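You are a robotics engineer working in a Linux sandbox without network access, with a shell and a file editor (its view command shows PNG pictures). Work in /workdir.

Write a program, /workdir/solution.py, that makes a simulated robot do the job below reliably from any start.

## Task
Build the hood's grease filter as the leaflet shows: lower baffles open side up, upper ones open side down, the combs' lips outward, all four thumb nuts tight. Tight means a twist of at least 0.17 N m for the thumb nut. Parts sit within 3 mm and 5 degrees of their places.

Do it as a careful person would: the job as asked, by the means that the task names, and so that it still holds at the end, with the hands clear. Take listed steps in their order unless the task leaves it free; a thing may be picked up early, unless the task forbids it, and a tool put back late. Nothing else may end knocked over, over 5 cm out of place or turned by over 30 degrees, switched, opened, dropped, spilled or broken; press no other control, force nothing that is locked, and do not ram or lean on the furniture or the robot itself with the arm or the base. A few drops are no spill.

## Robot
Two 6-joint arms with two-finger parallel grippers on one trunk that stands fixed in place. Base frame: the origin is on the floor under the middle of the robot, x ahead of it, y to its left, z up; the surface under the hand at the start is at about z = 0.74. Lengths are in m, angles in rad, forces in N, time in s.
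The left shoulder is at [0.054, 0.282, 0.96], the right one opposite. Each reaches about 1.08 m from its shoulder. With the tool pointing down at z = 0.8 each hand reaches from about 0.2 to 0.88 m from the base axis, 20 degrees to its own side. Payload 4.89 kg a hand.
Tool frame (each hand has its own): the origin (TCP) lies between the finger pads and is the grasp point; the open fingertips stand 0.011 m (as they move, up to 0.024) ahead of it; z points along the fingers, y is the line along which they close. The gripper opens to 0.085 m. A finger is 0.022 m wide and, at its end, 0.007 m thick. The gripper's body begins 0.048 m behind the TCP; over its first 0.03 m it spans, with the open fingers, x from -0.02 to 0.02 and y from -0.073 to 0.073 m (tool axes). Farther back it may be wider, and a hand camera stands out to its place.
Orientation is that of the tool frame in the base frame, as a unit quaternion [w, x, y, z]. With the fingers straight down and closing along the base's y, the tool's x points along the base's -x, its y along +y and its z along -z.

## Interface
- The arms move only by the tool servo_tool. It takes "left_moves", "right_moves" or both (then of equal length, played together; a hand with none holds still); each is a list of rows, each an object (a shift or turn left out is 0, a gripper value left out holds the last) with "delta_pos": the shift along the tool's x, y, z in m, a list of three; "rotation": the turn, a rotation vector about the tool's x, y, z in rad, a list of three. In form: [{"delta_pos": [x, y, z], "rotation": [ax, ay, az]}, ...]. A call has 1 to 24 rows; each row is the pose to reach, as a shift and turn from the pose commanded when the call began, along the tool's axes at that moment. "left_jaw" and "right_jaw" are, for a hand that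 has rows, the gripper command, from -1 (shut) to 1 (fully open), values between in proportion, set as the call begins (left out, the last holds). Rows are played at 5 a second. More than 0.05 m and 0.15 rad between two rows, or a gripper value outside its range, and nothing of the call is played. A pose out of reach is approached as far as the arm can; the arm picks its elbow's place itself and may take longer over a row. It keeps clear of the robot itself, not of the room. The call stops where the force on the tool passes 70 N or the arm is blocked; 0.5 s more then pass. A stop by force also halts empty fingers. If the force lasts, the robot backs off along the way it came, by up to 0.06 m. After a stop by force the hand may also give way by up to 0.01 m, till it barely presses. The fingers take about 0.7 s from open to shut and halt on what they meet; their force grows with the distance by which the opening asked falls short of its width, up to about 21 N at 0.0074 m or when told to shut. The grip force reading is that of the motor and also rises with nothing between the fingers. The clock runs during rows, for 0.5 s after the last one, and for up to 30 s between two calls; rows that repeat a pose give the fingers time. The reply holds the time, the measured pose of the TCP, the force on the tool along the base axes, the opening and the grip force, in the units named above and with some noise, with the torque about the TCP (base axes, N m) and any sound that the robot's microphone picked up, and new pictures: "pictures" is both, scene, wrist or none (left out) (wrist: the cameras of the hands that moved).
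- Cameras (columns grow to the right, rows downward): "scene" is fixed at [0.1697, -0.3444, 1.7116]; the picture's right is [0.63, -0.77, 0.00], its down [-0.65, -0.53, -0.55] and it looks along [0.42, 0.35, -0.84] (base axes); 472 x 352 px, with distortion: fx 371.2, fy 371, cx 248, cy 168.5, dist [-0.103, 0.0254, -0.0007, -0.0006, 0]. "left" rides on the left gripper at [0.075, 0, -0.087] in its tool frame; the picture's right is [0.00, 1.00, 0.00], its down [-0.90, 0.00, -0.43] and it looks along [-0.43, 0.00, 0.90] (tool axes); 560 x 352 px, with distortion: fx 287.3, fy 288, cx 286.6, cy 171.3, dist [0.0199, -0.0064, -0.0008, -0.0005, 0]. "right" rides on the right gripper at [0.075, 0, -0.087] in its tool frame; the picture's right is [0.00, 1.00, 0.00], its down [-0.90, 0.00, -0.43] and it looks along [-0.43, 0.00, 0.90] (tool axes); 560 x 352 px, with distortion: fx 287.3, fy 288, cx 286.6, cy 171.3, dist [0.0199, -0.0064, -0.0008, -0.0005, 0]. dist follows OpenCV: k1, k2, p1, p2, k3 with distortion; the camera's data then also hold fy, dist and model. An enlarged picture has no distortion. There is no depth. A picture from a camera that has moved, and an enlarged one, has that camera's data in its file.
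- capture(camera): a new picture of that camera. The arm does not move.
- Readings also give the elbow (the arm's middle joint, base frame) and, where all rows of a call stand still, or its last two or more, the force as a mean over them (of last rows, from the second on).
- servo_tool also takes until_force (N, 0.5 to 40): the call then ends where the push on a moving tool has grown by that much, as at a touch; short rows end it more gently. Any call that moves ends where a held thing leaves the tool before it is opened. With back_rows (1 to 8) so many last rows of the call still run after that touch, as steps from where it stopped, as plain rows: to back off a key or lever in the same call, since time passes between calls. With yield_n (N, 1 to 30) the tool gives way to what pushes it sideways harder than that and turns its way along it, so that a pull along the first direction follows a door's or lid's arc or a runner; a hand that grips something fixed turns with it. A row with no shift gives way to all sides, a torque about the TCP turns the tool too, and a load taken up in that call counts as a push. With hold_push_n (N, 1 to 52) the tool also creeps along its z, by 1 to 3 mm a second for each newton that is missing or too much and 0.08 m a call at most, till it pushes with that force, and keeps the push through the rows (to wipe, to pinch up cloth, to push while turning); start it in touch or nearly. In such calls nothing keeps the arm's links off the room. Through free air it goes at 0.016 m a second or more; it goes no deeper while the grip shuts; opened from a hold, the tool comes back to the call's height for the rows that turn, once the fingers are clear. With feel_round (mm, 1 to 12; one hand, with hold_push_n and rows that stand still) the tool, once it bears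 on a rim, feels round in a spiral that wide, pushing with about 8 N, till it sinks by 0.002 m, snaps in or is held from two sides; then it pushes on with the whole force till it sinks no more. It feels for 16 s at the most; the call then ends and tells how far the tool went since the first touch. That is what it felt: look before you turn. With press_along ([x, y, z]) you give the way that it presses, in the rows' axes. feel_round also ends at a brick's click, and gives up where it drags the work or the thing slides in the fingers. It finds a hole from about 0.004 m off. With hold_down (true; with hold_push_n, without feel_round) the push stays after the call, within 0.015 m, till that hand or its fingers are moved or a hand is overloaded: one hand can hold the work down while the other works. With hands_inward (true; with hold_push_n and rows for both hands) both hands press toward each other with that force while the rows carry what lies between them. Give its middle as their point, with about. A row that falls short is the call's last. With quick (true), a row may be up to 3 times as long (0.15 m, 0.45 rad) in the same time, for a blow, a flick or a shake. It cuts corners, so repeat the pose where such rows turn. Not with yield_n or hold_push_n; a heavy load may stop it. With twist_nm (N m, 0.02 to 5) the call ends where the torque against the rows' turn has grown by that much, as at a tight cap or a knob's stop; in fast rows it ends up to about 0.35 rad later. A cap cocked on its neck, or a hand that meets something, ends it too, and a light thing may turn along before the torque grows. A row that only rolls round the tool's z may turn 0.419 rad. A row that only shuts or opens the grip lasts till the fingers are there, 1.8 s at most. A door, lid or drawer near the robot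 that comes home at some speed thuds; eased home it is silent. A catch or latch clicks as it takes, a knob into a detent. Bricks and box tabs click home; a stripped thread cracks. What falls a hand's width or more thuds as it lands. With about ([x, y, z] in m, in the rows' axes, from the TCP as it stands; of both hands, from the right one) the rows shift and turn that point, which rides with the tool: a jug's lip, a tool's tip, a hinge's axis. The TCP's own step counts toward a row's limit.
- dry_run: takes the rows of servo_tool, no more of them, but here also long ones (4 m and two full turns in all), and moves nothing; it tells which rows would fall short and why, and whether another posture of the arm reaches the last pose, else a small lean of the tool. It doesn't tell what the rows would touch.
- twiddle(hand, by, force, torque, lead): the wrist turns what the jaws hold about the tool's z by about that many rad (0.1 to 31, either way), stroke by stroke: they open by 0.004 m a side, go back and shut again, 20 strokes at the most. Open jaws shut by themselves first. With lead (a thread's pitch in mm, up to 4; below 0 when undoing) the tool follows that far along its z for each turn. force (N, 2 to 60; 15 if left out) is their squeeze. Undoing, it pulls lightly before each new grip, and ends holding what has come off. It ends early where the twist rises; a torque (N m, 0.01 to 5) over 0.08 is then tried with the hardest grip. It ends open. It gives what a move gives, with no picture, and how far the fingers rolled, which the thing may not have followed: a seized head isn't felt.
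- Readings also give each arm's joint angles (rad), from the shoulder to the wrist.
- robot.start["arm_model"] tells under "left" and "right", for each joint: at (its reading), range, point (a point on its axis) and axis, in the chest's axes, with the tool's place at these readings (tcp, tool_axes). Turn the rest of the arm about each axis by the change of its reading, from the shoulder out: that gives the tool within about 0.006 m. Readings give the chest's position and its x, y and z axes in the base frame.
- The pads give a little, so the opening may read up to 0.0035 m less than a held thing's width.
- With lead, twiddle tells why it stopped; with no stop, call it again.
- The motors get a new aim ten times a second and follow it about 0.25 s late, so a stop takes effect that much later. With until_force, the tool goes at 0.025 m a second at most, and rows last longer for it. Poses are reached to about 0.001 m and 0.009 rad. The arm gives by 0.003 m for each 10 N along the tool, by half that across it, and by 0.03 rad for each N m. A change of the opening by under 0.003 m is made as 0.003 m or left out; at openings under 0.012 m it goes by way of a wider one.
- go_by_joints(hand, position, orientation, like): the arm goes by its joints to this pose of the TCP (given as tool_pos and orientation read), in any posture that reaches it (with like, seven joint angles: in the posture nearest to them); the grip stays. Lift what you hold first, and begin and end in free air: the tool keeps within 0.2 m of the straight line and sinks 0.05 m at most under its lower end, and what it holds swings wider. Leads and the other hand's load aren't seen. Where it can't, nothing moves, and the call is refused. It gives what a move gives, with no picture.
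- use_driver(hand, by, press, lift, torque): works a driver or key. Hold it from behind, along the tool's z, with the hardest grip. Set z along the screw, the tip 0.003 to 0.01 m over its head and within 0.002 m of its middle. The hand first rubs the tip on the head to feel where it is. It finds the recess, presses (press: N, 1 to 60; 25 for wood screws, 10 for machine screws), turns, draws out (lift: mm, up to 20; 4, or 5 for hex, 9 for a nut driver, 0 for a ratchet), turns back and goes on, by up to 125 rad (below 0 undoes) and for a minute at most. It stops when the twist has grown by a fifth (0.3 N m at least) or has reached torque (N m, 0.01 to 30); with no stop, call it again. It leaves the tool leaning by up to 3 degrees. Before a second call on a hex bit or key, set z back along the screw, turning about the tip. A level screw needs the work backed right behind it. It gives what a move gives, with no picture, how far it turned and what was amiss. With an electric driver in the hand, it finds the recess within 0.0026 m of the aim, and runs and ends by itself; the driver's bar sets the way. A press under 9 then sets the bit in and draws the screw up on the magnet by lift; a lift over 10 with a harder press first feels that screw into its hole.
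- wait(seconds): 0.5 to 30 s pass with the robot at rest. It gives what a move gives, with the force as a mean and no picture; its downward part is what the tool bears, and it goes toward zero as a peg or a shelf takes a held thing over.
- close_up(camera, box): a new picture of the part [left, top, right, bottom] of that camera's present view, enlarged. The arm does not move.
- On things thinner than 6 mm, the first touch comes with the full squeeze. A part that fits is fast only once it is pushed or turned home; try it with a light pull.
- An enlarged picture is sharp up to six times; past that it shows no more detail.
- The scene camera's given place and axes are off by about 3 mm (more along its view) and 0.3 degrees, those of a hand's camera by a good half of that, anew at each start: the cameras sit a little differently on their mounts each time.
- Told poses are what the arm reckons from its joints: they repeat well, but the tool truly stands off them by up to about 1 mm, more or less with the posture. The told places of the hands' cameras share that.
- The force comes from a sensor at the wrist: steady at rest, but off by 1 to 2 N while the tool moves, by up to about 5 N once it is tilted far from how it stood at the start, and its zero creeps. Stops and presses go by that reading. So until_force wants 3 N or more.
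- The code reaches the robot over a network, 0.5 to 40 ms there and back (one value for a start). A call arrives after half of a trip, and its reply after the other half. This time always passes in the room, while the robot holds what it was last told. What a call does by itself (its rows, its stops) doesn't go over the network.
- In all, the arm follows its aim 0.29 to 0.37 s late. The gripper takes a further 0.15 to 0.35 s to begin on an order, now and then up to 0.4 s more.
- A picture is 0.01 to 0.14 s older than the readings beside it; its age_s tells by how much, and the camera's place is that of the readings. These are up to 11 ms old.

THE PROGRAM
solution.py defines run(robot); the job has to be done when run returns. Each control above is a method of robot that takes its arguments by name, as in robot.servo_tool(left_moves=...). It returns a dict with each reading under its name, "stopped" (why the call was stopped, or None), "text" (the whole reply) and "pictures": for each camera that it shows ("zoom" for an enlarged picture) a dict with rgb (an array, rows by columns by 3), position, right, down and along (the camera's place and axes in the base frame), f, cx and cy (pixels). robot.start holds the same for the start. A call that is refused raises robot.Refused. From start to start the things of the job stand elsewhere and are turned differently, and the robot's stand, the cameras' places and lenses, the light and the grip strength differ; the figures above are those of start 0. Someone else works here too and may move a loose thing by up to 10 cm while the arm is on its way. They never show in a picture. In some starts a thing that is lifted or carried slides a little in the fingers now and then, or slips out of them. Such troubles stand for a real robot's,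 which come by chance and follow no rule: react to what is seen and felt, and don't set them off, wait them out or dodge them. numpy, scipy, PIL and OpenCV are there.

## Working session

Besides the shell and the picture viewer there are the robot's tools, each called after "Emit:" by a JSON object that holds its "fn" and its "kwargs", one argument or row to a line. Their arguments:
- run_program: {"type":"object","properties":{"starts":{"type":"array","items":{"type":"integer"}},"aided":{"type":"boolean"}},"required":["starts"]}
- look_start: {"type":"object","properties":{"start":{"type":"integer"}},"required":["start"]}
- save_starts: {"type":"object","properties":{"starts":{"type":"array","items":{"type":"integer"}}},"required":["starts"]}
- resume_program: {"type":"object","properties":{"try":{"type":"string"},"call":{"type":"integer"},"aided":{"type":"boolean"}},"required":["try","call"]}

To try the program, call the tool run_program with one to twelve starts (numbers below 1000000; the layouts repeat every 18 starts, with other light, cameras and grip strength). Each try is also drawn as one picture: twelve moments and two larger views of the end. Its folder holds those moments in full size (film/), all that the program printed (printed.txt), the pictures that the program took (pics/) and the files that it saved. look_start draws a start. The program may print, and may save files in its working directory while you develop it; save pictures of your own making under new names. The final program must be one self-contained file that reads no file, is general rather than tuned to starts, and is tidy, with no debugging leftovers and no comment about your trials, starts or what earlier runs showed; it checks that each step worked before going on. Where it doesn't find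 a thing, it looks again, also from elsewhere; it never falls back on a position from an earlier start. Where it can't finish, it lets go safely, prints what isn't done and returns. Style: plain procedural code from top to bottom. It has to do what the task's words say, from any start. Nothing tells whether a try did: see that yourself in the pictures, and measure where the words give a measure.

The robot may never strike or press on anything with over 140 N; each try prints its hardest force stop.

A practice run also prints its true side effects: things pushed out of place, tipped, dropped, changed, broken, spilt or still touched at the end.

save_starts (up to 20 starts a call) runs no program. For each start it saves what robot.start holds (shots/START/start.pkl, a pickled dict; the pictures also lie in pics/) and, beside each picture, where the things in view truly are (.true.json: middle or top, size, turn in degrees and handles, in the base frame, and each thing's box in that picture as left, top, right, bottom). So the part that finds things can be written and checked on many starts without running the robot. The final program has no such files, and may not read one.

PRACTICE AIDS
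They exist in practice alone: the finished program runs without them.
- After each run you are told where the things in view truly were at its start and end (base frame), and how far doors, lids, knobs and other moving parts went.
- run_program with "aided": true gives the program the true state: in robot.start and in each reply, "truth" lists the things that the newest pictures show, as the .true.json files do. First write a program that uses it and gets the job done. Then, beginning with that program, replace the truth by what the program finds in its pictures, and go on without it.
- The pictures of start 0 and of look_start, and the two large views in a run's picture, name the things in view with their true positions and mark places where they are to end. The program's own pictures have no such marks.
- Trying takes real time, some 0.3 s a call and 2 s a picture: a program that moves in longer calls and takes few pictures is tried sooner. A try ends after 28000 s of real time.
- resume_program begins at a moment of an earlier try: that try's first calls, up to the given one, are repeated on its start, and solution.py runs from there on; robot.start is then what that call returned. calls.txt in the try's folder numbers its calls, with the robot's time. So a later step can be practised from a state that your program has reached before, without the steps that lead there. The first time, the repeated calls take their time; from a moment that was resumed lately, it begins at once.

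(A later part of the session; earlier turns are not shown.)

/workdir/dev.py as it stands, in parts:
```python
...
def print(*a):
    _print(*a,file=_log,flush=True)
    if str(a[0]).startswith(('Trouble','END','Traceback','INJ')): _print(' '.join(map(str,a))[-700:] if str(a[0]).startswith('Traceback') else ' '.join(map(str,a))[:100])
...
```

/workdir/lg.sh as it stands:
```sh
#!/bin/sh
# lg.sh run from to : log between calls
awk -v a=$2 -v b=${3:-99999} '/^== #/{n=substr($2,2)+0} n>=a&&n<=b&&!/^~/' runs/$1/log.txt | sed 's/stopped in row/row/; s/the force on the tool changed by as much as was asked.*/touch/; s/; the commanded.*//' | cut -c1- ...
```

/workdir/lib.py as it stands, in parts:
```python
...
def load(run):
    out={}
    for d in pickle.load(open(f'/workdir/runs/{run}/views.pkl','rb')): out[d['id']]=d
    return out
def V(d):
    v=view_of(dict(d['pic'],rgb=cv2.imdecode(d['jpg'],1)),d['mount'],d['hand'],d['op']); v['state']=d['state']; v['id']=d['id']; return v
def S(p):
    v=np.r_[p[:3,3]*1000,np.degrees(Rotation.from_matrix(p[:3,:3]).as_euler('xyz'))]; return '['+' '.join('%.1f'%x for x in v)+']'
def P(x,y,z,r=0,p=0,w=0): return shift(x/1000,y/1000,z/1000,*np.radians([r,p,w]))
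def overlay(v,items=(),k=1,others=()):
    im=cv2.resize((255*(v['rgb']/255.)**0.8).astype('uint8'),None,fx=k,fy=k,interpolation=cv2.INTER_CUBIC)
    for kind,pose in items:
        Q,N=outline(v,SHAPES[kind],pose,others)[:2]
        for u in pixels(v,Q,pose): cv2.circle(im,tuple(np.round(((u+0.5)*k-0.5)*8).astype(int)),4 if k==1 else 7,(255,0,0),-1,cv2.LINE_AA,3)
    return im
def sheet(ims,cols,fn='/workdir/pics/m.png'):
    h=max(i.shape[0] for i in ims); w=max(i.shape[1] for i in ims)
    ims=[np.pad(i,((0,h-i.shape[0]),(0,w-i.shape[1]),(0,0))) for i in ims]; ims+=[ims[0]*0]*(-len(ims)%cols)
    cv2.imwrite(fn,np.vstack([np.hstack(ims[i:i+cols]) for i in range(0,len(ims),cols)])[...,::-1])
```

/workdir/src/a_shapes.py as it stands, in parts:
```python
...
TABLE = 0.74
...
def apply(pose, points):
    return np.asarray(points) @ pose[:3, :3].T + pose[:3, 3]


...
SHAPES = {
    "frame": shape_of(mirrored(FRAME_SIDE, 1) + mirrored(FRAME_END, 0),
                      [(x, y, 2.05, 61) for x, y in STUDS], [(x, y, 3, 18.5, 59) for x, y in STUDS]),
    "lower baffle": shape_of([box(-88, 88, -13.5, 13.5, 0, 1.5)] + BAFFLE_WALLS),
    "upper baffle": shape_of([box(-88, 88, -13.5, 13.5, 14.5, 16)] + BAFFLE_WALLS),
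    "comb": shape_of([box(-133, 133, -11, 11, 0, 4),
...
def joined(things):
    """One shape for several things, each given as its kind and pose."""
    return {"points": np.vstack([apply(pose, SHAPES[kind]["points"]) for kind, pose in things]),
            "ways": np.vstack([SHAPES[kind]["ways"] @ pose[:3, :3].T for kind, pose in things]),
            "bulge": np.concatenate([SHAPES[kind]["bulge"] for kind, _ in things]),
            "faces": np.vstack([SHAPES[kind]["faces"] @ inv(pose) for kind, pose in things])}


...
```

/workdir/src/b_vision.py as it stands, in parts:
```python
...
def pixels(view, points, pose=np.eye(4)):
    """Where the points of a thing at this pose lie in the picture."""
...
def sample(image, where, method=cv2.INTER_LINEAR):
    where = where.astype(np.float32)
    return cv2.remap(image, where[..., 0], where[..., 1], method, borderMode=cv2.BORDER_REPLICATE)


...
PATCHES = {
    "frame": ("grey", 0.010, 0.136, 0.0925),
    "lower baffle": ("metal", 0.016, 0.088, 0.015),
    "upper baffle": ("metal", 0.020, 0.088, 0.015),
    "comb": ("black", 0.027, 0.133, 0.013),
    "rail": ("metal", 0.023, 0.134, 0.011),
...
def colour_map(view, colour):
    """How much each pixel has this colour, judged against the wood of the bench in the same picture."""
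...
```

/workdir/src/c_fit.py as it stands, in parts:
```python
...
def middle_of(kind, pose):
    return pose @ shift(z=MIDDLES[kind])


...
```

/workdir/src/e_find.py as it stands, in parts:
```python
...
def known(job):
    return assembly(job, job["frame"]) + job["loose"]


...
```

```bash
cd /workdir; ./lg.sh 020_start0 50 | cut -c1-120 | grep -v "frame \[.*0\.[0-3]. .$" | head -90
```

```text
== #56 t135 RECOVER lower baffle 0
  #64 frame [660.1 129.4 739.6 0.0 0.0 90.0] 0.70 2
  #64 frame [660.1 129.4 739.6 0.0 0.0 90.0] 0.70 2
  stock missing {'lower baffle': 1}
  #70 close lower baffle [646.0 153.0 768.7 89.6 2.4 5.0] 0.85 share 0.84 
== #70 t164  lower baffle 0
  #76 close lower baffle [646.0 153.0 768.7 89.5 2.3 5.0] 0.84 share 0.84 
  plan left ROUGH [622.8 143.2 795.2 -0.5 2.3 5.0] w 16.0 room 21.2
  #79 gripped left w 15.6 F [-0.6, 0.1, 1.4]
  #84 gripped right w 30.4 F [0.0, -0.1, 1.7]
  passed over
  #90 lower short 6.1 F [0.4, 0.6, -0.2]
  aside [421.0 11.0 740.0 0.0 0.0 -90.0]
== #92 t217  lower baffle 0
  #97 close lower baffle [421.6 11.9 738.4 0.2 -0.2 -90.0] 0.67 share 0.80 
  plan left fair [421.6 27.9 767.1 0.0 0.0 -90.0] w 30.0 room 71.1
  #100 gripped left w 30.0 F [-0.4, 0.1, 1.2]
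  #102 held [17.3 0.4 -30.9 -0.4 -0.2 0.0] 0.73
  #106 held [17.0 -0.1 -30.4 -0.3 -0.4 -0.0] 0.77
  #106 frame [660.1 129.7 739.5 0.0 0.0 90.0] 0.73 2
  #112 lower short 0.2 F [0.1, -0.5, 0.2]
  #116 frame [660.3 129.7 739.4 0.0 0.0 90.0] 0.71 1
== #116 t260  lower baffle 1
  #120 close lower baffle [659.6 397.1 746.9 -0.1 -0.3 3.0] 0.68 share 0.81 
  plan left fair [643.6 396.3 775.6 0.0 0.0 3.0] w 30.0 room 7.4
  #123 gripped left w 30.0 F [0.2, -0.4, 0.7]
  #125 held [15.9 -0.3 -30.5 0.0 -0.2 0.3] 0.81
INJ drop lower baffle #127 [78.8 14.0 81.4 5.2 3.1 -88.9]
Trouble: injected
== #128 t284 RECOVER lower baffle 1
  #134 frame [660.1 129.3 739.5 0.0 0.0 90.0] 0.71 2
  #134 frame [660.1 129.3 739.5 0.0 0.0 90.0] 0.71 2
  stock missing {'lower baffle': 1}
  #142 close lower baffle [650.0 330.2 754.0 48.0 -0.2 2.4] 0.50 share 0.48 
== #142 t313  lower baffle 1
  #148 close lower baffle [654.2 331.6 759.7 147.2 -0.5 2.6] 0.52 share 0.46 
  plan left ROUGH [628.7 337.4 778.4 -20.1 -0.5 2.6] w 29.3 room 0.6
Trouble: the fingers met something above the lower baffle
== #150 t331 RECOVER lower baffle 1
  #158 frame [660.3 129.3 739.3 0.0 0.0 90.0] 0.72 2
  #158 frame [660.3 129.3 739.4 0.0 0.0 90.0] 0.72 2
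  stock missing {'lower baffle': 1}
  #164 close lower baffle [654.6 331.2 759.1 145.9 0.5 3.0] 0.51 share 0.51 
== #164 t361  lower baffle 1
  #170 close lower baffle [654.5 331.4 760.8 142.0 0.2 2.9] 0.51 share 0.50 
  plan left ROUGH [679.2 340.0 780.9 -20.1 0.2 2.9] w 28.5 room -0.4
Trouble: the fingers met something above the lower baffle
== #172 t378 RECOVER lower baffle 1
  #180 frame [660.2 129.6 739.5 0.0 0.0 90.0] 0.73 2
  #180 frame [660.2 129.6 739.6 0.0 0.0 90.0] 0.73 2
  stock missing {'lower baffle': 1}
  #186 close lower baffle [654.8 328.1 758.7 -29.8 -0.3 2.4] 0.59 share 0.64 
== #186 t408  lower baffle 1
  #192 close lower baffle [654.9 327.0 757.7 -33.3 0.9 1.8] 0.53 share 0.59 
  plan left ROUGH [630.0 337.7 784.2 -20.1 0.9 1.8] w 32.9 room 0.7
  #195 gripped left w 32.8 F [-0.5, -0.2, 0.3]
  #198 lower short 14.2 F [-0.5, -0.8, 2.2]
  aside [421.0 11.0 743.4 -13.2 0.0 90.0]
== #200 t446  lower baffle 1
  #206 close lower baffle [423.5 11.1 750.3 -34.6 0.4 91.0] 0.60 share 0.81 
  plan left ROUGH [412.2 -13.9 776.8 20.1 -0.4 -89.0] w 33.1 room 85.1
  #209 gripped left w 32.8 F [-0.8, 0.1, 0.9]
  #213 lower short 13.8 F [-0.2, -0.7, 1.3]
  aside [421.0 11.0 743.8 -14.5 0.0 -90.0]
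== #215 t487  lower baffle 1
  #221 close lower baffle [418.1 9.4 752.0 -40.9 0.1 -88.8] 0.67 share 0.84 
  plan left ROUGH [430.5 34.6 778.9 -20.1 0.1 -88.8] w 33.7 room 57.7
  #224 gripped left w 32.4 F [-0.8, -1.4, 7.6]
Trouble: the lower baffle is caught and does not come up
== #227 t516 RECOVER lower baffle 1
  #233 frame [660.2 129.3 739.5 0.0 0.0 90.0] 0.72 2
  #233 frame [660.2 129.3 739.5 0.0 0.0 90.0] 0.72 2
  stock missing {'lower baffle': 1}
  #241 close lower baffle [848.8 125.5 825.7 130.6 0.2 89.9] 0.46 share 0.45 
== #241 t542  lower baffle 1
  #247 close lower baffle [856.9 115.5 801.7 62.3 2.5 89.2] 0.58 share 0.62 
  plan left ROUGH [852.8 91.8 830.6 -20.1 2.5 89.2] w 16.1 room 31.5
Trouble: the fingers shut to 0.0000 m, which is no lower baffle
== #250 t561 RECOVER lower baffle 1
  #258 frame [660.3 129.4 739.4 0.0 0.0 90.0] 0.73 2
  #258 frame [660.3 129.4 739.4 0.0 0.0 90.0] 0.73 2
  stock missing {'lower baffle': 1}
  #264 close lower baffle [859.7 157.3 775.4 139.0 2.5 89.1] 0.43 share 0.43 NONE
  #270 close lower baffle [862.8 162.1 813.8 -117.1 -0.1 90.1] 0.50 share 0.57 
== #270 t595  lower baffle 1
  #276 close lower baffle [873.2 156.5 805.0 -112.6 0.4 89.9] 0.52 share 0.58 
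  plan left ROUGH [856.3 131.6 826.1 20.1 -0.4 -90.1] w 16.0 room 33.2
Trouble: the fingers shut to 0.0000 m, which is no lower baffle
== #279 t614 RECOVER lower baffle 1
  #285 frame [660.1 129.2 739.6 0.0 0.0 90.0] 0.73 2
```

```bash
cd /workdir; cat > sv.py <<'E'
# sv.py run id[:crop] ... : show views (a trailing z zooms the middle)
from lib import *
run=sys.argv[1]; D=load(run); ims=[]
for a in sys.argv[2:]:
    v=V(D[int(a.rstrip('zk'))]); im=overlay(v,v['state']['loose'] if 'k' in a else (),2 if 'z' in a else 1)
    if 'z' in a: im=im[60:412,280:840].copy()
    cv2.putText(im,a,(5,18),0,0.6,(255,255,0),2); ims.append(im)
sheet(ims,min(3,len(ims)) if len(ims)!=4 else 2)
E
python3 sv.py 020_start0 144 146 148 202 204 247k
```

```text
(no output)
```

View /workdir/pics/m.png

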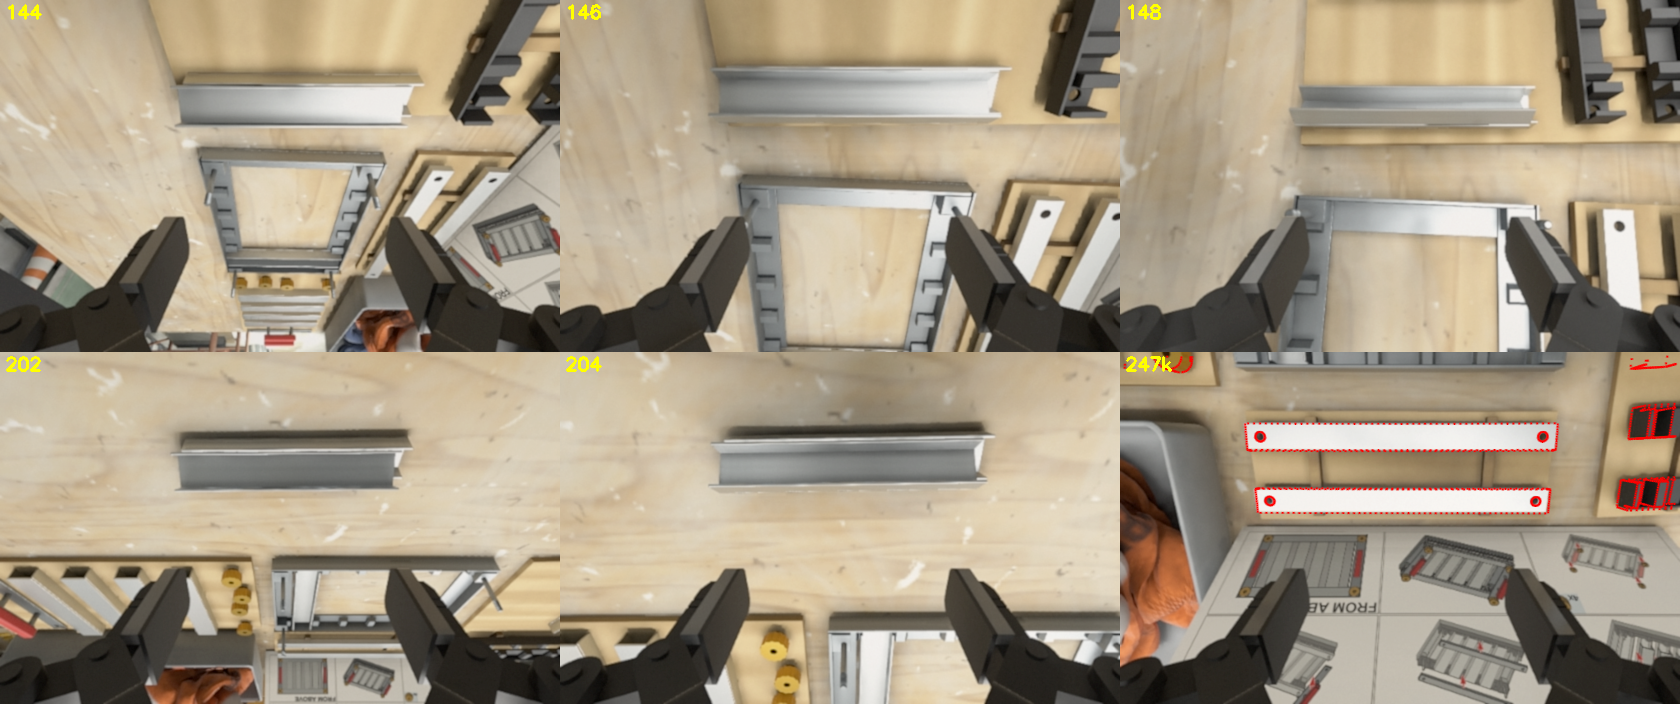

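```bash
cd /workdir; sed -i 's/ | cut -c1-130/ | grep -v "frame \\[.*0\\.[0-3]. .$" | uniq | cut -c1-120/' lg.sh; ./lg.sh 020_start13 50 | grep -v " frame \[\| held \[" | head -100
```

```text
== #56 t134 RECOVER lower baffle 0
  stock missing {'lower baffle': 1}
  #71 close lower baffle [643.2 -8.8 738.1 105.2 0.3 0.8] 0.53 share 0.49 
== #71 t170  lower baffle 0
  #77 close lower baffle [641.3 -8.8 735.3 25.1 1.8 2.0] 0.39 share 0.49 NONE
Trouble: the lower baffle is not where it was
== #77 t179 RECOVER lower baffle 0
  stock missing {'lower baffle': 1}
  #92 close lower baffle [545.9 182.8 739.1 -20.3 -0.4 93.4] 0.42 share 0.17 NONE
  #98 close lower baffle [637.2 8.2 754.8 21.9 -2.5 3.2] 0.34 share 0.17 NONE
  stock missing {'lower baffle': 1}
  #111 close lower baffle [784.0 -135.8 807.1 81.7 0.0 90.0] 0.52 share 0.56 
== #111 t254  lower baffle 0
  #117 close lower baffle [799.8 -136.1 811.7 -98.2 0.4 89.8] 0.54 share 0.57 
  plan right ROUGH [788.2 -160.9 835.9 -8.2 0.4 89.8] w 16.0 room 40.0
Trouble: the fingers shut to 0.0000 m, which is no lower baffle
== #120 t272 RECOVER lower baffle 0
  stock missing {'lower baffle': 1}
  #136 close lower baffle [629.5 -11.1 733.2 4.3 5.9 1.8] 0.39 share 0.21 NONE
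  #143 close lower baffle [619.5 -7.5 759.1 -106.9 -1.3 3.6] 0.41 share 0.21 NONE
  stock missing {'lower baffle': 1}
  #156 close lower baffle [797.5 -137.6 780.1 52.3 0.4 89.9] 0.51 share 0.58 
== #156 t354  lower baffle 0
  #162 close lower baffle [797.6 -146.5 775.3 52.9 -0.0 90.1] 0.51 share 0.54 
  plan right ROUGH [790.8 -171.5 804.1 20.1 0.0 -89.9] w 15.7 room 22.3
  #165 gripped right w 9.2 F [1.7, -0.8, 3.2]
Trouble: the lower baffle is caught and does not come up
== #168 t378 RECOVER lower baffle 0
  stock missing {'lower baffle': 1}
  #184 close lower baffle [639.5 -9.4 738.1 20.4 0.4 0.4] 0.42 share 0.08 NONE
  #191 close lower baffle [628.1 12.4 759.6 45.4 -2.0 2.8] 0.37 share 0.08 NONE
  stock missing {'lower baffle': 1, 'nut': 1}
  #204 close lower baffle [877.6 -309.8 791.2 98.0 -1.2 29.9] 0.29 share 0.47 NONE
  #210 close lower baffle [905.1 -305.4 779.4 140.8 5.4 25.0] 0.31 share 0.47 NONE
== #210 t472  lower baffle 0
  #215 close lower baffle [559.6 500.2 746.9 -0.6 -4.8 5.8] 0.71 share 0.82 
  plan left fair [541.4 498.4 774.2 0.0 -4.8 5.8] w 30.0 room 15.7
  #218 gripped left w 30.0 F [-0.2, 0.2, 0.3]
  #230 lower short 0.1 F [-0.2, 1.1, -0.1]
== #234 t515  lower baffle 1
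  #238 close lower baffle [664.5 385.4 747.3 0.1 -0.2 0.1] 0.76 share 0.85 
  plan left fair [648.5 385.3 776.0 0.0 0.0 0.1] w 30.0 room 7.2
  #241 gripped left w 30.0 F [0.5, 0.7, 0.3]
INJ drop lower baffle #245 [-74.5 -1.3 81.2 6.2 4.2 88.7]
Trouble: injected
== #246 t539 RECOVER lower baffle 1
  stock missing {'lower baffle': 1}
  #261 close lower baffle [643.1 -9.0 738.0 104.2 0.3 0.8] 0.51 share 0.44 
== #261 t574  lower baffle 1
  #267 close lower baffle [643.0 -9.3 737.8 104.2 0.1 0.8] 0.52 share 0.47 
  plan left ROUGH [713.2 -24.0 767.1 14.2 0.1 0.8] w 16.0 room -1.1
Trouble: the fingers met something above the lower baffle
== #270 t597 RECOVER lower baffle 1
  stock missing {'lower baffle': 1}
  #285 close lower baffle [626.5 -19.9 730.1 -22.6 1.7 -0.1] 0.40 share 0.19 NONE
  #291 close lower baffle [641.1 -7.6 740.5 20.0 -1.6 2.8] 0.46 share 0.33 
== #291 t638  lower baffle 1
  #297 close lower baffle [642.6 -17.5 758.4 -137.8 0.2 0.7] 0.48 share 0.37 
  plan right ROUGH [594.7 -20.3 773.7 20.1 0.2 0.7] w 33.8 room 0.3
Trouble: the fingers met something above the lower baffle
== #299 t656 RECOVER lower baffle 1
  stock missing {'lower baffle': 1}
  #315 close lower baffle [651.1 -9.3 737.1 102.8 0.2 0.8] 0.51 share 0.46 
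== #315 t694  lower baffle 1
  #321 close lower baffle [649.8 -9.2 739.6 104.9 1.6 1.2] 0.47 share 0.42 
  plan left ROUGH [603.0 -26.3 770.2 14.9 1.6 1.2] w 16.0 room -0.9
Trouble: the fingers met something above the lower baffle
== #324 t717 RECOVER lower baffle 1
  stock missing {'lower baffle': 1}
  #339 close lower baffle [667.5 -8.8 737.6 103.3 0.2 0.8] 0.52 share 0.50 
== #339 t749  lower baffle 1
  #345 close lower baffle [674.7 -17.1 732.0 -17.8 0.3 0.8] 0.41 share 0.50 NONE
Trouble: the lower baffle is not where it was
== #345 t758 RECOVER lower baffle 1
  stock missing {'lower baffle': 1}
  #361 close lower baffle [640.5 -5.7 744.8 52.0 0.0 0.8] 0.47 share 0.47 
== #361 t796  lower baffle 1
  #367 close lower baffle [636.9 -7.4 745.6 42.6 -1.5 1.9] 0.44 share 0.47 NONE
Trouble: the lower baffle is not where it was
== #367 t806 RECOVER lower baffle 1
  stock missing {'lower baffle': 1}
  #383 close lower baffle [637.7 -15.6 742.0 -144.1 0.1 3.3] 0.46 share 0.23 NONE
  #390 close lower baffle [643.4 -8.6 739.2 21.3 -0.2 0.8] 0.42 share 0.23 NONE
  stock missing {'lower baffle': 1}
  #402 close lower baffle [807.2 -138.5 789.2 -130.0 0.1 90.2] 0.44 share 0.73 NONE
  #408 close lower baffle [781.3 -125.2 785.9 90.0 0.1 90.1] 0.50 share 0.58 
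== #408 t889  lower baffle 1
  #414 close lower baffle [793.8 -135.6 780.0 50.1 0.2 90.1] 0.49 share 0.57 
  plan right ROUGH [786.1 -160.5 809.2 20.1 -0.2 -89.9] w 15.6 room 21.8
  #416 lower short 10.4 F [-0.1, -1.2, 1.6]
  dragged [813.8 -135.6 780.0 50.1 0.2 90.1]
== #418 t911  lower baffle 1
  #424 close lower baffle [819.0 -131.9 785.2 24.4 0.3 88.0] 0.41 share 0.57 NONE
Trouble: the lower baffle is not where it was
Not done: a lower baffle is not in its place.
Not done: a comb is not in its place.
Not done: a upper baffle is not in its place.
Not done: a rail is not in its place.
Not done: a handle is not in its place.
Not done: a nut is not in its place.
```

```bash
cd /workdir; cat > t_fall.py <<'E'
exec(open('lib.py').read())
import re
def colour_share(views,kind,pose):
    colour,_,length,_=PATCHES[kind]
    pts=apply(middle_of(kind,pose),np.outer(np.linspace(-length,length,21),(0.9,0,0)))
    return np.mean([sample(colour_map(v,colour),pixels(v,pts[None])).mean() for v in views])
for run in sys.argv[1:]:
    D=load(run); L=open(f'runs/{run}/log.txt').read().split('\n')
    for l in L:
        m=re.match(r'  #(\d+) close (.*) \[(.*)\] (\S+) share (\S+)',l)
        if not m: continue
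        i=int(m[1]); kind=m[2]; pose=P(*map(float,m[3].split()))
        ids=[j for j in sorted(D) if i-5<=j<=i]
        views=[V(D[j]) for j in ids]; st=views[-1]['state']
        pts=apply(pose,SHAPES[kind]['points'])
        gap=cKDTree(joined(known(st))['points']).query(pts)[0].min()
        print(run[-3:],i,len(ids),S(pose),m[4],m[5],'col %.2f low %.0f gap %.0f'%(colour_share(views,kind,pose),1000*(pts[:,2].min()-TABLE),gap*1000))
E
python3 t_fall.py 020_start0 020_start6 020_start9 020_start13 | awk '{$1="";print}' | cut -c1-95
```

```text
 48 3 [654.0 517.0 746.7 -0.1 -0.2 3.0] 0.71 0.86 col 0.89 low 6 gap 30
 70 3 [646.0 153.0 768.7 89.6 2.4 5.0] 0.85 0.84 col 0.68 low 10 gap 1
 76 3 [646.0 153.0 768.7 89.5 2.3 5.0] 0.84 0.84 col 0.68 low 10 gap 1
 97 2 [421.6 11.9 738.4 0.2 -0.2 -90.0] 0.67 0.80 col 1.00 low -2 gap 131
 120 3 [659.6 397.1 746.9 -0.1 -0.3 3.0] 0.68 0.81 col 0.82 low 6 gap 30
 142 3 [650.0 330.2 754.0 48.0 -0.2 2.4] 0.50 0.48 col 0.98 low 3 gap 1
 148 3 [654.2 331.6 759.7 147.2 -0.5 2.6] 0.52 0.46 col 0.95 low -3 gap 2
 164 3 [654.6 331.2 759.1 145.9 0.5 3.0] 0.51 0.51 col 0.97 low -3 gap 1
 170 3 [654.5 331.4 760.8 142.0 0.2 2.9] 0.51 0.50 col 0.92 low -1 gap 3
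 186 3 [654.8 328.1 758.7 -29.8 -0.3 2.4] 0.59 0.64 col 1.00 low 11 gap 1
 192 3 [654.9 327.0 757.7 -33.3 0.9 1.8] 0.53 0.59 col 1.00 low 8 gap 2
 206 3 [423.5 11.1 750.3 -34.6 0.4 91.0] 0.60 0.81 col 0.91 low 1 gap 132
 221 3 [418.1 9.4 752.0 -40.9 0.1 -88.8] 0.67 0.84 col 0.99 low 2 gap 127
 241 3 [848.8 125.5 825.7 130.6 0.2 89.9] 0.46 0.45 col 0.33 low 64 gap 42
 247 3 [856.9 115.5 801.7 62.3 2.5 89.2] 0.58 0.62 col 0.10 low 45 gap 23
 264 3 [859.7 157.3 775.4 139.0 2.5 89.1] 0.43 0.43 col 1.00 low 10 gap 1
 270 3 [862.8 162.1 813.8 -117.1 -0.1 90.1] 0.50 0.57 col 0.67 low 53 gap 31
 276 3 [873.2 156.5 805.0 -112.6 0.4 89.9] 0.52 0.58 col 0.14 low 44 gap 22
 293 3 [887.0 102.8 789.2 -1.7 0.3 89.9] 0.40 0.36 col 0.21 low 48 gap 25
 299 3 [870.7 68.8 774.5 -175.9 14.7 -172.0] 0.28 0.36 col 0.26 low -4 gap 1
 311 3 [905.1 122.2 754.8 -111.4 -0.3 90.1] 0.65 0.70 col 0.22 low -5 gap 11
 48 3 [472.8 656.9 739.1 0.2 0.1 18.0] 0.75 0.84 col 0.83 low -1 gap 116
 70 3 [550.4 320.3 736.2 104.5 0.2 -0.0] 0.55 0.48 col 0.63 low -23 gap 2
 77 3 [549.1 318.4 733.7 95.4 -0.6 0.0] 0.47 0.47 col 0.32 low -24 gap 2
 93 3 [514.5 22.9 732.8 -1.7 -0.1 1.2] 0.35 0.29 col 0.89 low -8 gap 1
 99 3 [528.2 -2.3 769.1 -127.7 -2.3 1.7] 0.32 0.29 col 0.20 low 4 gap 1
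 111 3 [788.8 284.6 795.3 -88.6 -0.8 90.3] 0.43 0.36 col 0.00 low 39 gap 7
 117 3 [785.5 319.5 788.9 135.7 10.4 -169.4] 0.29 0.36 col 0.26 low 12 gap 1
 121 3 [565.0 385.6 746.7 0.2 -0.1 0.0] 0.80 0.85 col 1.00 low 6 gap 29
 144 3 [565.2 446.0 747.1 0.2 -0.1 0.1] 0.77 0.84 col 0.71 low 7 gap 30
 167 3 [528.7 -15.0 734.9 7.7 -0.3 -0.3] 0.35 0.29 col 0.09 low -8 gap 5
 174 3 [517.5 280.7 755.1 -67.9 1.1 0.4] 0.41 0.29 col 0.02 low -0 gap 1
 186 3 [538.3 55.7 726.4 -4.7 2.5 179.9] 0.36 0.37 col 0.96 low -19 gap 0
 193 3 [522.6 59.1 785.2 -104.7 -0.2 1.0] 0.40 0.37 col 0.76 low 26 gap 9
 197 3 [556.6 390.8 746.9 0.2 -0.1 0.9] 0.78 0.84 col 0.89 low 7 gap 33
 220 3 [565.0 506.0 747.1 0.2 0.0 0.0] 0.78 0.84 col 0.67 low 7 gap 33
 237 3 [759.9 63.4 813.7 175.7 9.5 -179.5] 0.23 0.12 col 0.20 low 43 gap 22
 244 3 [550.2 -17.9 742.0 -22.8 0.1 -0.1] 0.35 0.12 col 0.19 low -4 gap 6
 255 3 [479.3 578.4 747.0 0.3 -0.1 17.2] 0.78 0.85 col 0.81 low 7 gap 86
 277 3 [530.7 44.0 748.9 28.3 -0.4 1.4] 0.32 0.24 col 0.92 low 1 gap 1
 283 3 [525.3 40.6 745.1 -65.6 0.6 1.4] 0.39 0.24 col 0.99 low -9 gap 1
 293 3 [489.4 441.4 763.1 0.4 0.1 14.4] 0.74 0.75 col 1.00 low 23 gap 0
 297 3 [489.1 441.4 763.3 0.3 -0.1 14.5] 0.76 0.78 col 1.00 low 23 gap 1
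 48 3 [655.1 661.1 738.3 -0.2 -0.2 31.8] 0.71 0.81 col 1.00 low -2 gap 82
 70 3 [584.6 323.5 764.9 179.3 -0.4 177.6] 0.70 0.84 col 1.00 low 8 gap 2
 76 3 [584.5 324.0 764.9 -179.3 0.0 177.7] 0.73 0.89 col 1.00 low 9 gap 2
 99 3 [399.8 11.3 753.8 -90.1 -0.1 89.8] 0.72 0.91 col 0.67 low -1 gap 90
 120 2 [400.9 10.1 738.5 0.7 0.0 89.9] 0.72 0.83 col 1.00 low -2 gap 73
 143 3 [664.5 330.0 746.3 0.0 0.0 176.1] 0.76 0.86 col 0.99 low 6 gap 19
 165 3 [646.2 298.6 745.7 -26.6 -0.3 179.4] 0.68 0.64 col 1.00 low -1 gap 1
 177 2 [402.4 11.0 738.6 -0.4 0.1 -89.8] 0.73 0.82 col 1.00 low -2 gap 71
 200 3 [664.8 505.1 746.3 -0.1 -0.2 -0.2] 0.73 0.84 col 0.85 low 6 gap 30
 218 3 [561.1 20.1 732.8 3.2 -0.6 -0.8] 0.42 0.28 col 0.95 low -9 gap 1
 224 3 [573.2 10.7 784.3 -23.4 0.9 -0.2] 0.29 0.28 col 0.60 low 37 gap 2
 234 3 [663.2 505.5 746.8 0.6 0.0 0.2] 0.74 0.89 col 1.00 low 7 gap 30
 246 2 [401.0 10.3 738.5 0.5 -0.2 90.0] 0.74 0.80 col 1.00 low -2 gap 73
 266 3 [559.0 138.6 749.7 0.6 6.6 2.9] 0.71 0.76 col 1.00 low -1 gap 1
 270 3 [558.9 138.6 749.3 0.5 6.7 2.8] 0.74 0.78 col 1.00 low -1 gap 1
 48 3 [670.4 659.3 738.2 -1.5 0.3 29.1] 0.68 0.79 col 0.67 low -3 gap 84
 71 3 [643.2 -8.8 738.1 105.2 0.3 0.8] 0.53 0.49 col 0.27 low -21 gap 1
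 77 3 [641.3 -8.8 735.3 25.1 1.8 2.0] 0.39 0.49 col 0.34 low -14 gap 1
 92 3 [545.9 182.8 739.1 -20.3 -0.4 93.4] 0.42 0.17 col 0.89 low -7 gap 1
 98 3 [637.2 8.2 754.8 21.9 -2.5 3.2] 0.34 0.17 col 0.79 low 5 gap 1
 111 3 [784.0 -135.8 807.1 81.7 0.0 90.0] 0.52 0.56 col 0.36 low 52 gap 45
 117 3 [799.8 -136.1 811.7 -98.2 0.4 89.8] 0.54 0.57 col 0.36 low 54 gap 46
 136 3 [629.5 -11.1 733.2 4.3 5.9 1.8] 0.39 0.21 col 0.01 low -17 gap 1
 143 3 [619.5 -7.5 759.1 -106.9 -1.3 3.6] 0.41 0.21 col 0.94 low -2 gap 0
 156 3 [797.5 -137.6 780.1 52.3 0.4 89.9] 0.51 0.58 col 0.66 low 28 gap 46
 162 3 [797.6 -146.5 775.3 52.9 0.0 90.1] 0.51 0.54 col 0.67 low 23 gap 45
 184 3 [639.5 -9.4 738.1 20.4 0.4 0.4] 0.42 0.08 col 0.17 low -8 gap 0
 191 3 [628.1 12.4 759.6 45.4 -2.0 2.8] 0.37 0.08 col 0.71 low 6 gap 1
 204 3 [877.6 -309.8 791.2 98.0 -1.2 29.9] 0.29 0.47 col 0.65 low 32 gap 53
 210 3 [905.1 -305.4 779.4 140.8 5.4 25.0] 0.31 0.47 col 0.74 low 10 gap 72
 215 3 [559.6 500.2 746.9 -0.6 -4.8 5.8] 0.71 0.82 col 0.67 low -1 gap 27
 238 3 [664.5 385.4 747.3 0.1 -0.2 0.1] 0.76 0.85 col 0.97 low 7 gap 30
 261 3 [643.1 -9.0 738.0 104.2 0.3 0.8] 0.51 0.44 col 0.26 low -21 gap 1
 267 3 [643.0 -9.3 737.8 104.2 0.1 0.8] 0.52 0.47 col 0.29 low -21 gap 0
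 285 3 [626.5 -19.9 730.1 -22.6 1.7 -0.1] 0.40 0.19 col 0.24 low -18 gap 0
 291 3 [641.1 -7.6 740.5 20.0 -1.6 2.8] 0.46 0.33 col 0.15 low -7 gap 0
 297 3 [642.6 -17.5 758.4 -137.8 0.2 0.7] 0.48 0.37 col 0.08 low -4 gap 0
 315 3 [651.1 -9.3 737.1 102.8 0.2 0.8] 0.51 0.46 col 0.31 low -21 gap 1
 321 3 [649.8 -9.2 739.6 104.9 1.6 1.2] 0.47 0.42 col 0.17 low -21 gap 1
 339 3 [667.5 -8.8 737.6 103.3 0.2 0.8] 0.52 0.50 col 0.33 low -21 gap 2
 345 3 [674.7 -17.1 732.0 -17.8 0.3 0.8] 0.41 0.50 col 0.29 low -13 gap 1
 361 3 [640.5 -5.7 744.8 52.0 0.0 0.8] 0.47 0.47 col 0.09 low -7 gap 0
 367 3 [636.9 -7.4 745.6 42.6 -1.5 1.9] 0.44 0.47 col 0.06 low -7 gap 0
 383 3 [637.7 -15.6 742.0 -144.1 0.1 3.3] 0.46 0.23 col 0.02 low -20 gap 3
 390 3 [643.4 -8.6 739.2 21.3 -0.2 0.8] 0.42 0.23 col 0.15 low -7 gap 0
 402 3 [807.2 -138.5 789.2 -130.0 0.1 90.2] 0.44 0.73 col 0.67 low 27 gap 42
 408 3 [781.3 -125.2 785.9 90.0 0.1 90.1] 0.50 0.58 col 0.00 low 31 gap 31
 414 3 [793.8 -135.6 780.0 50.1 0.2 90.1] 0.49 0.57 col 0.66 low 28 gap 42
 424 3 [819.0 -131.9 785.2 24.4 0.3 88.0] 0.41 0.57 col 0.92 low 39 gap 46
```

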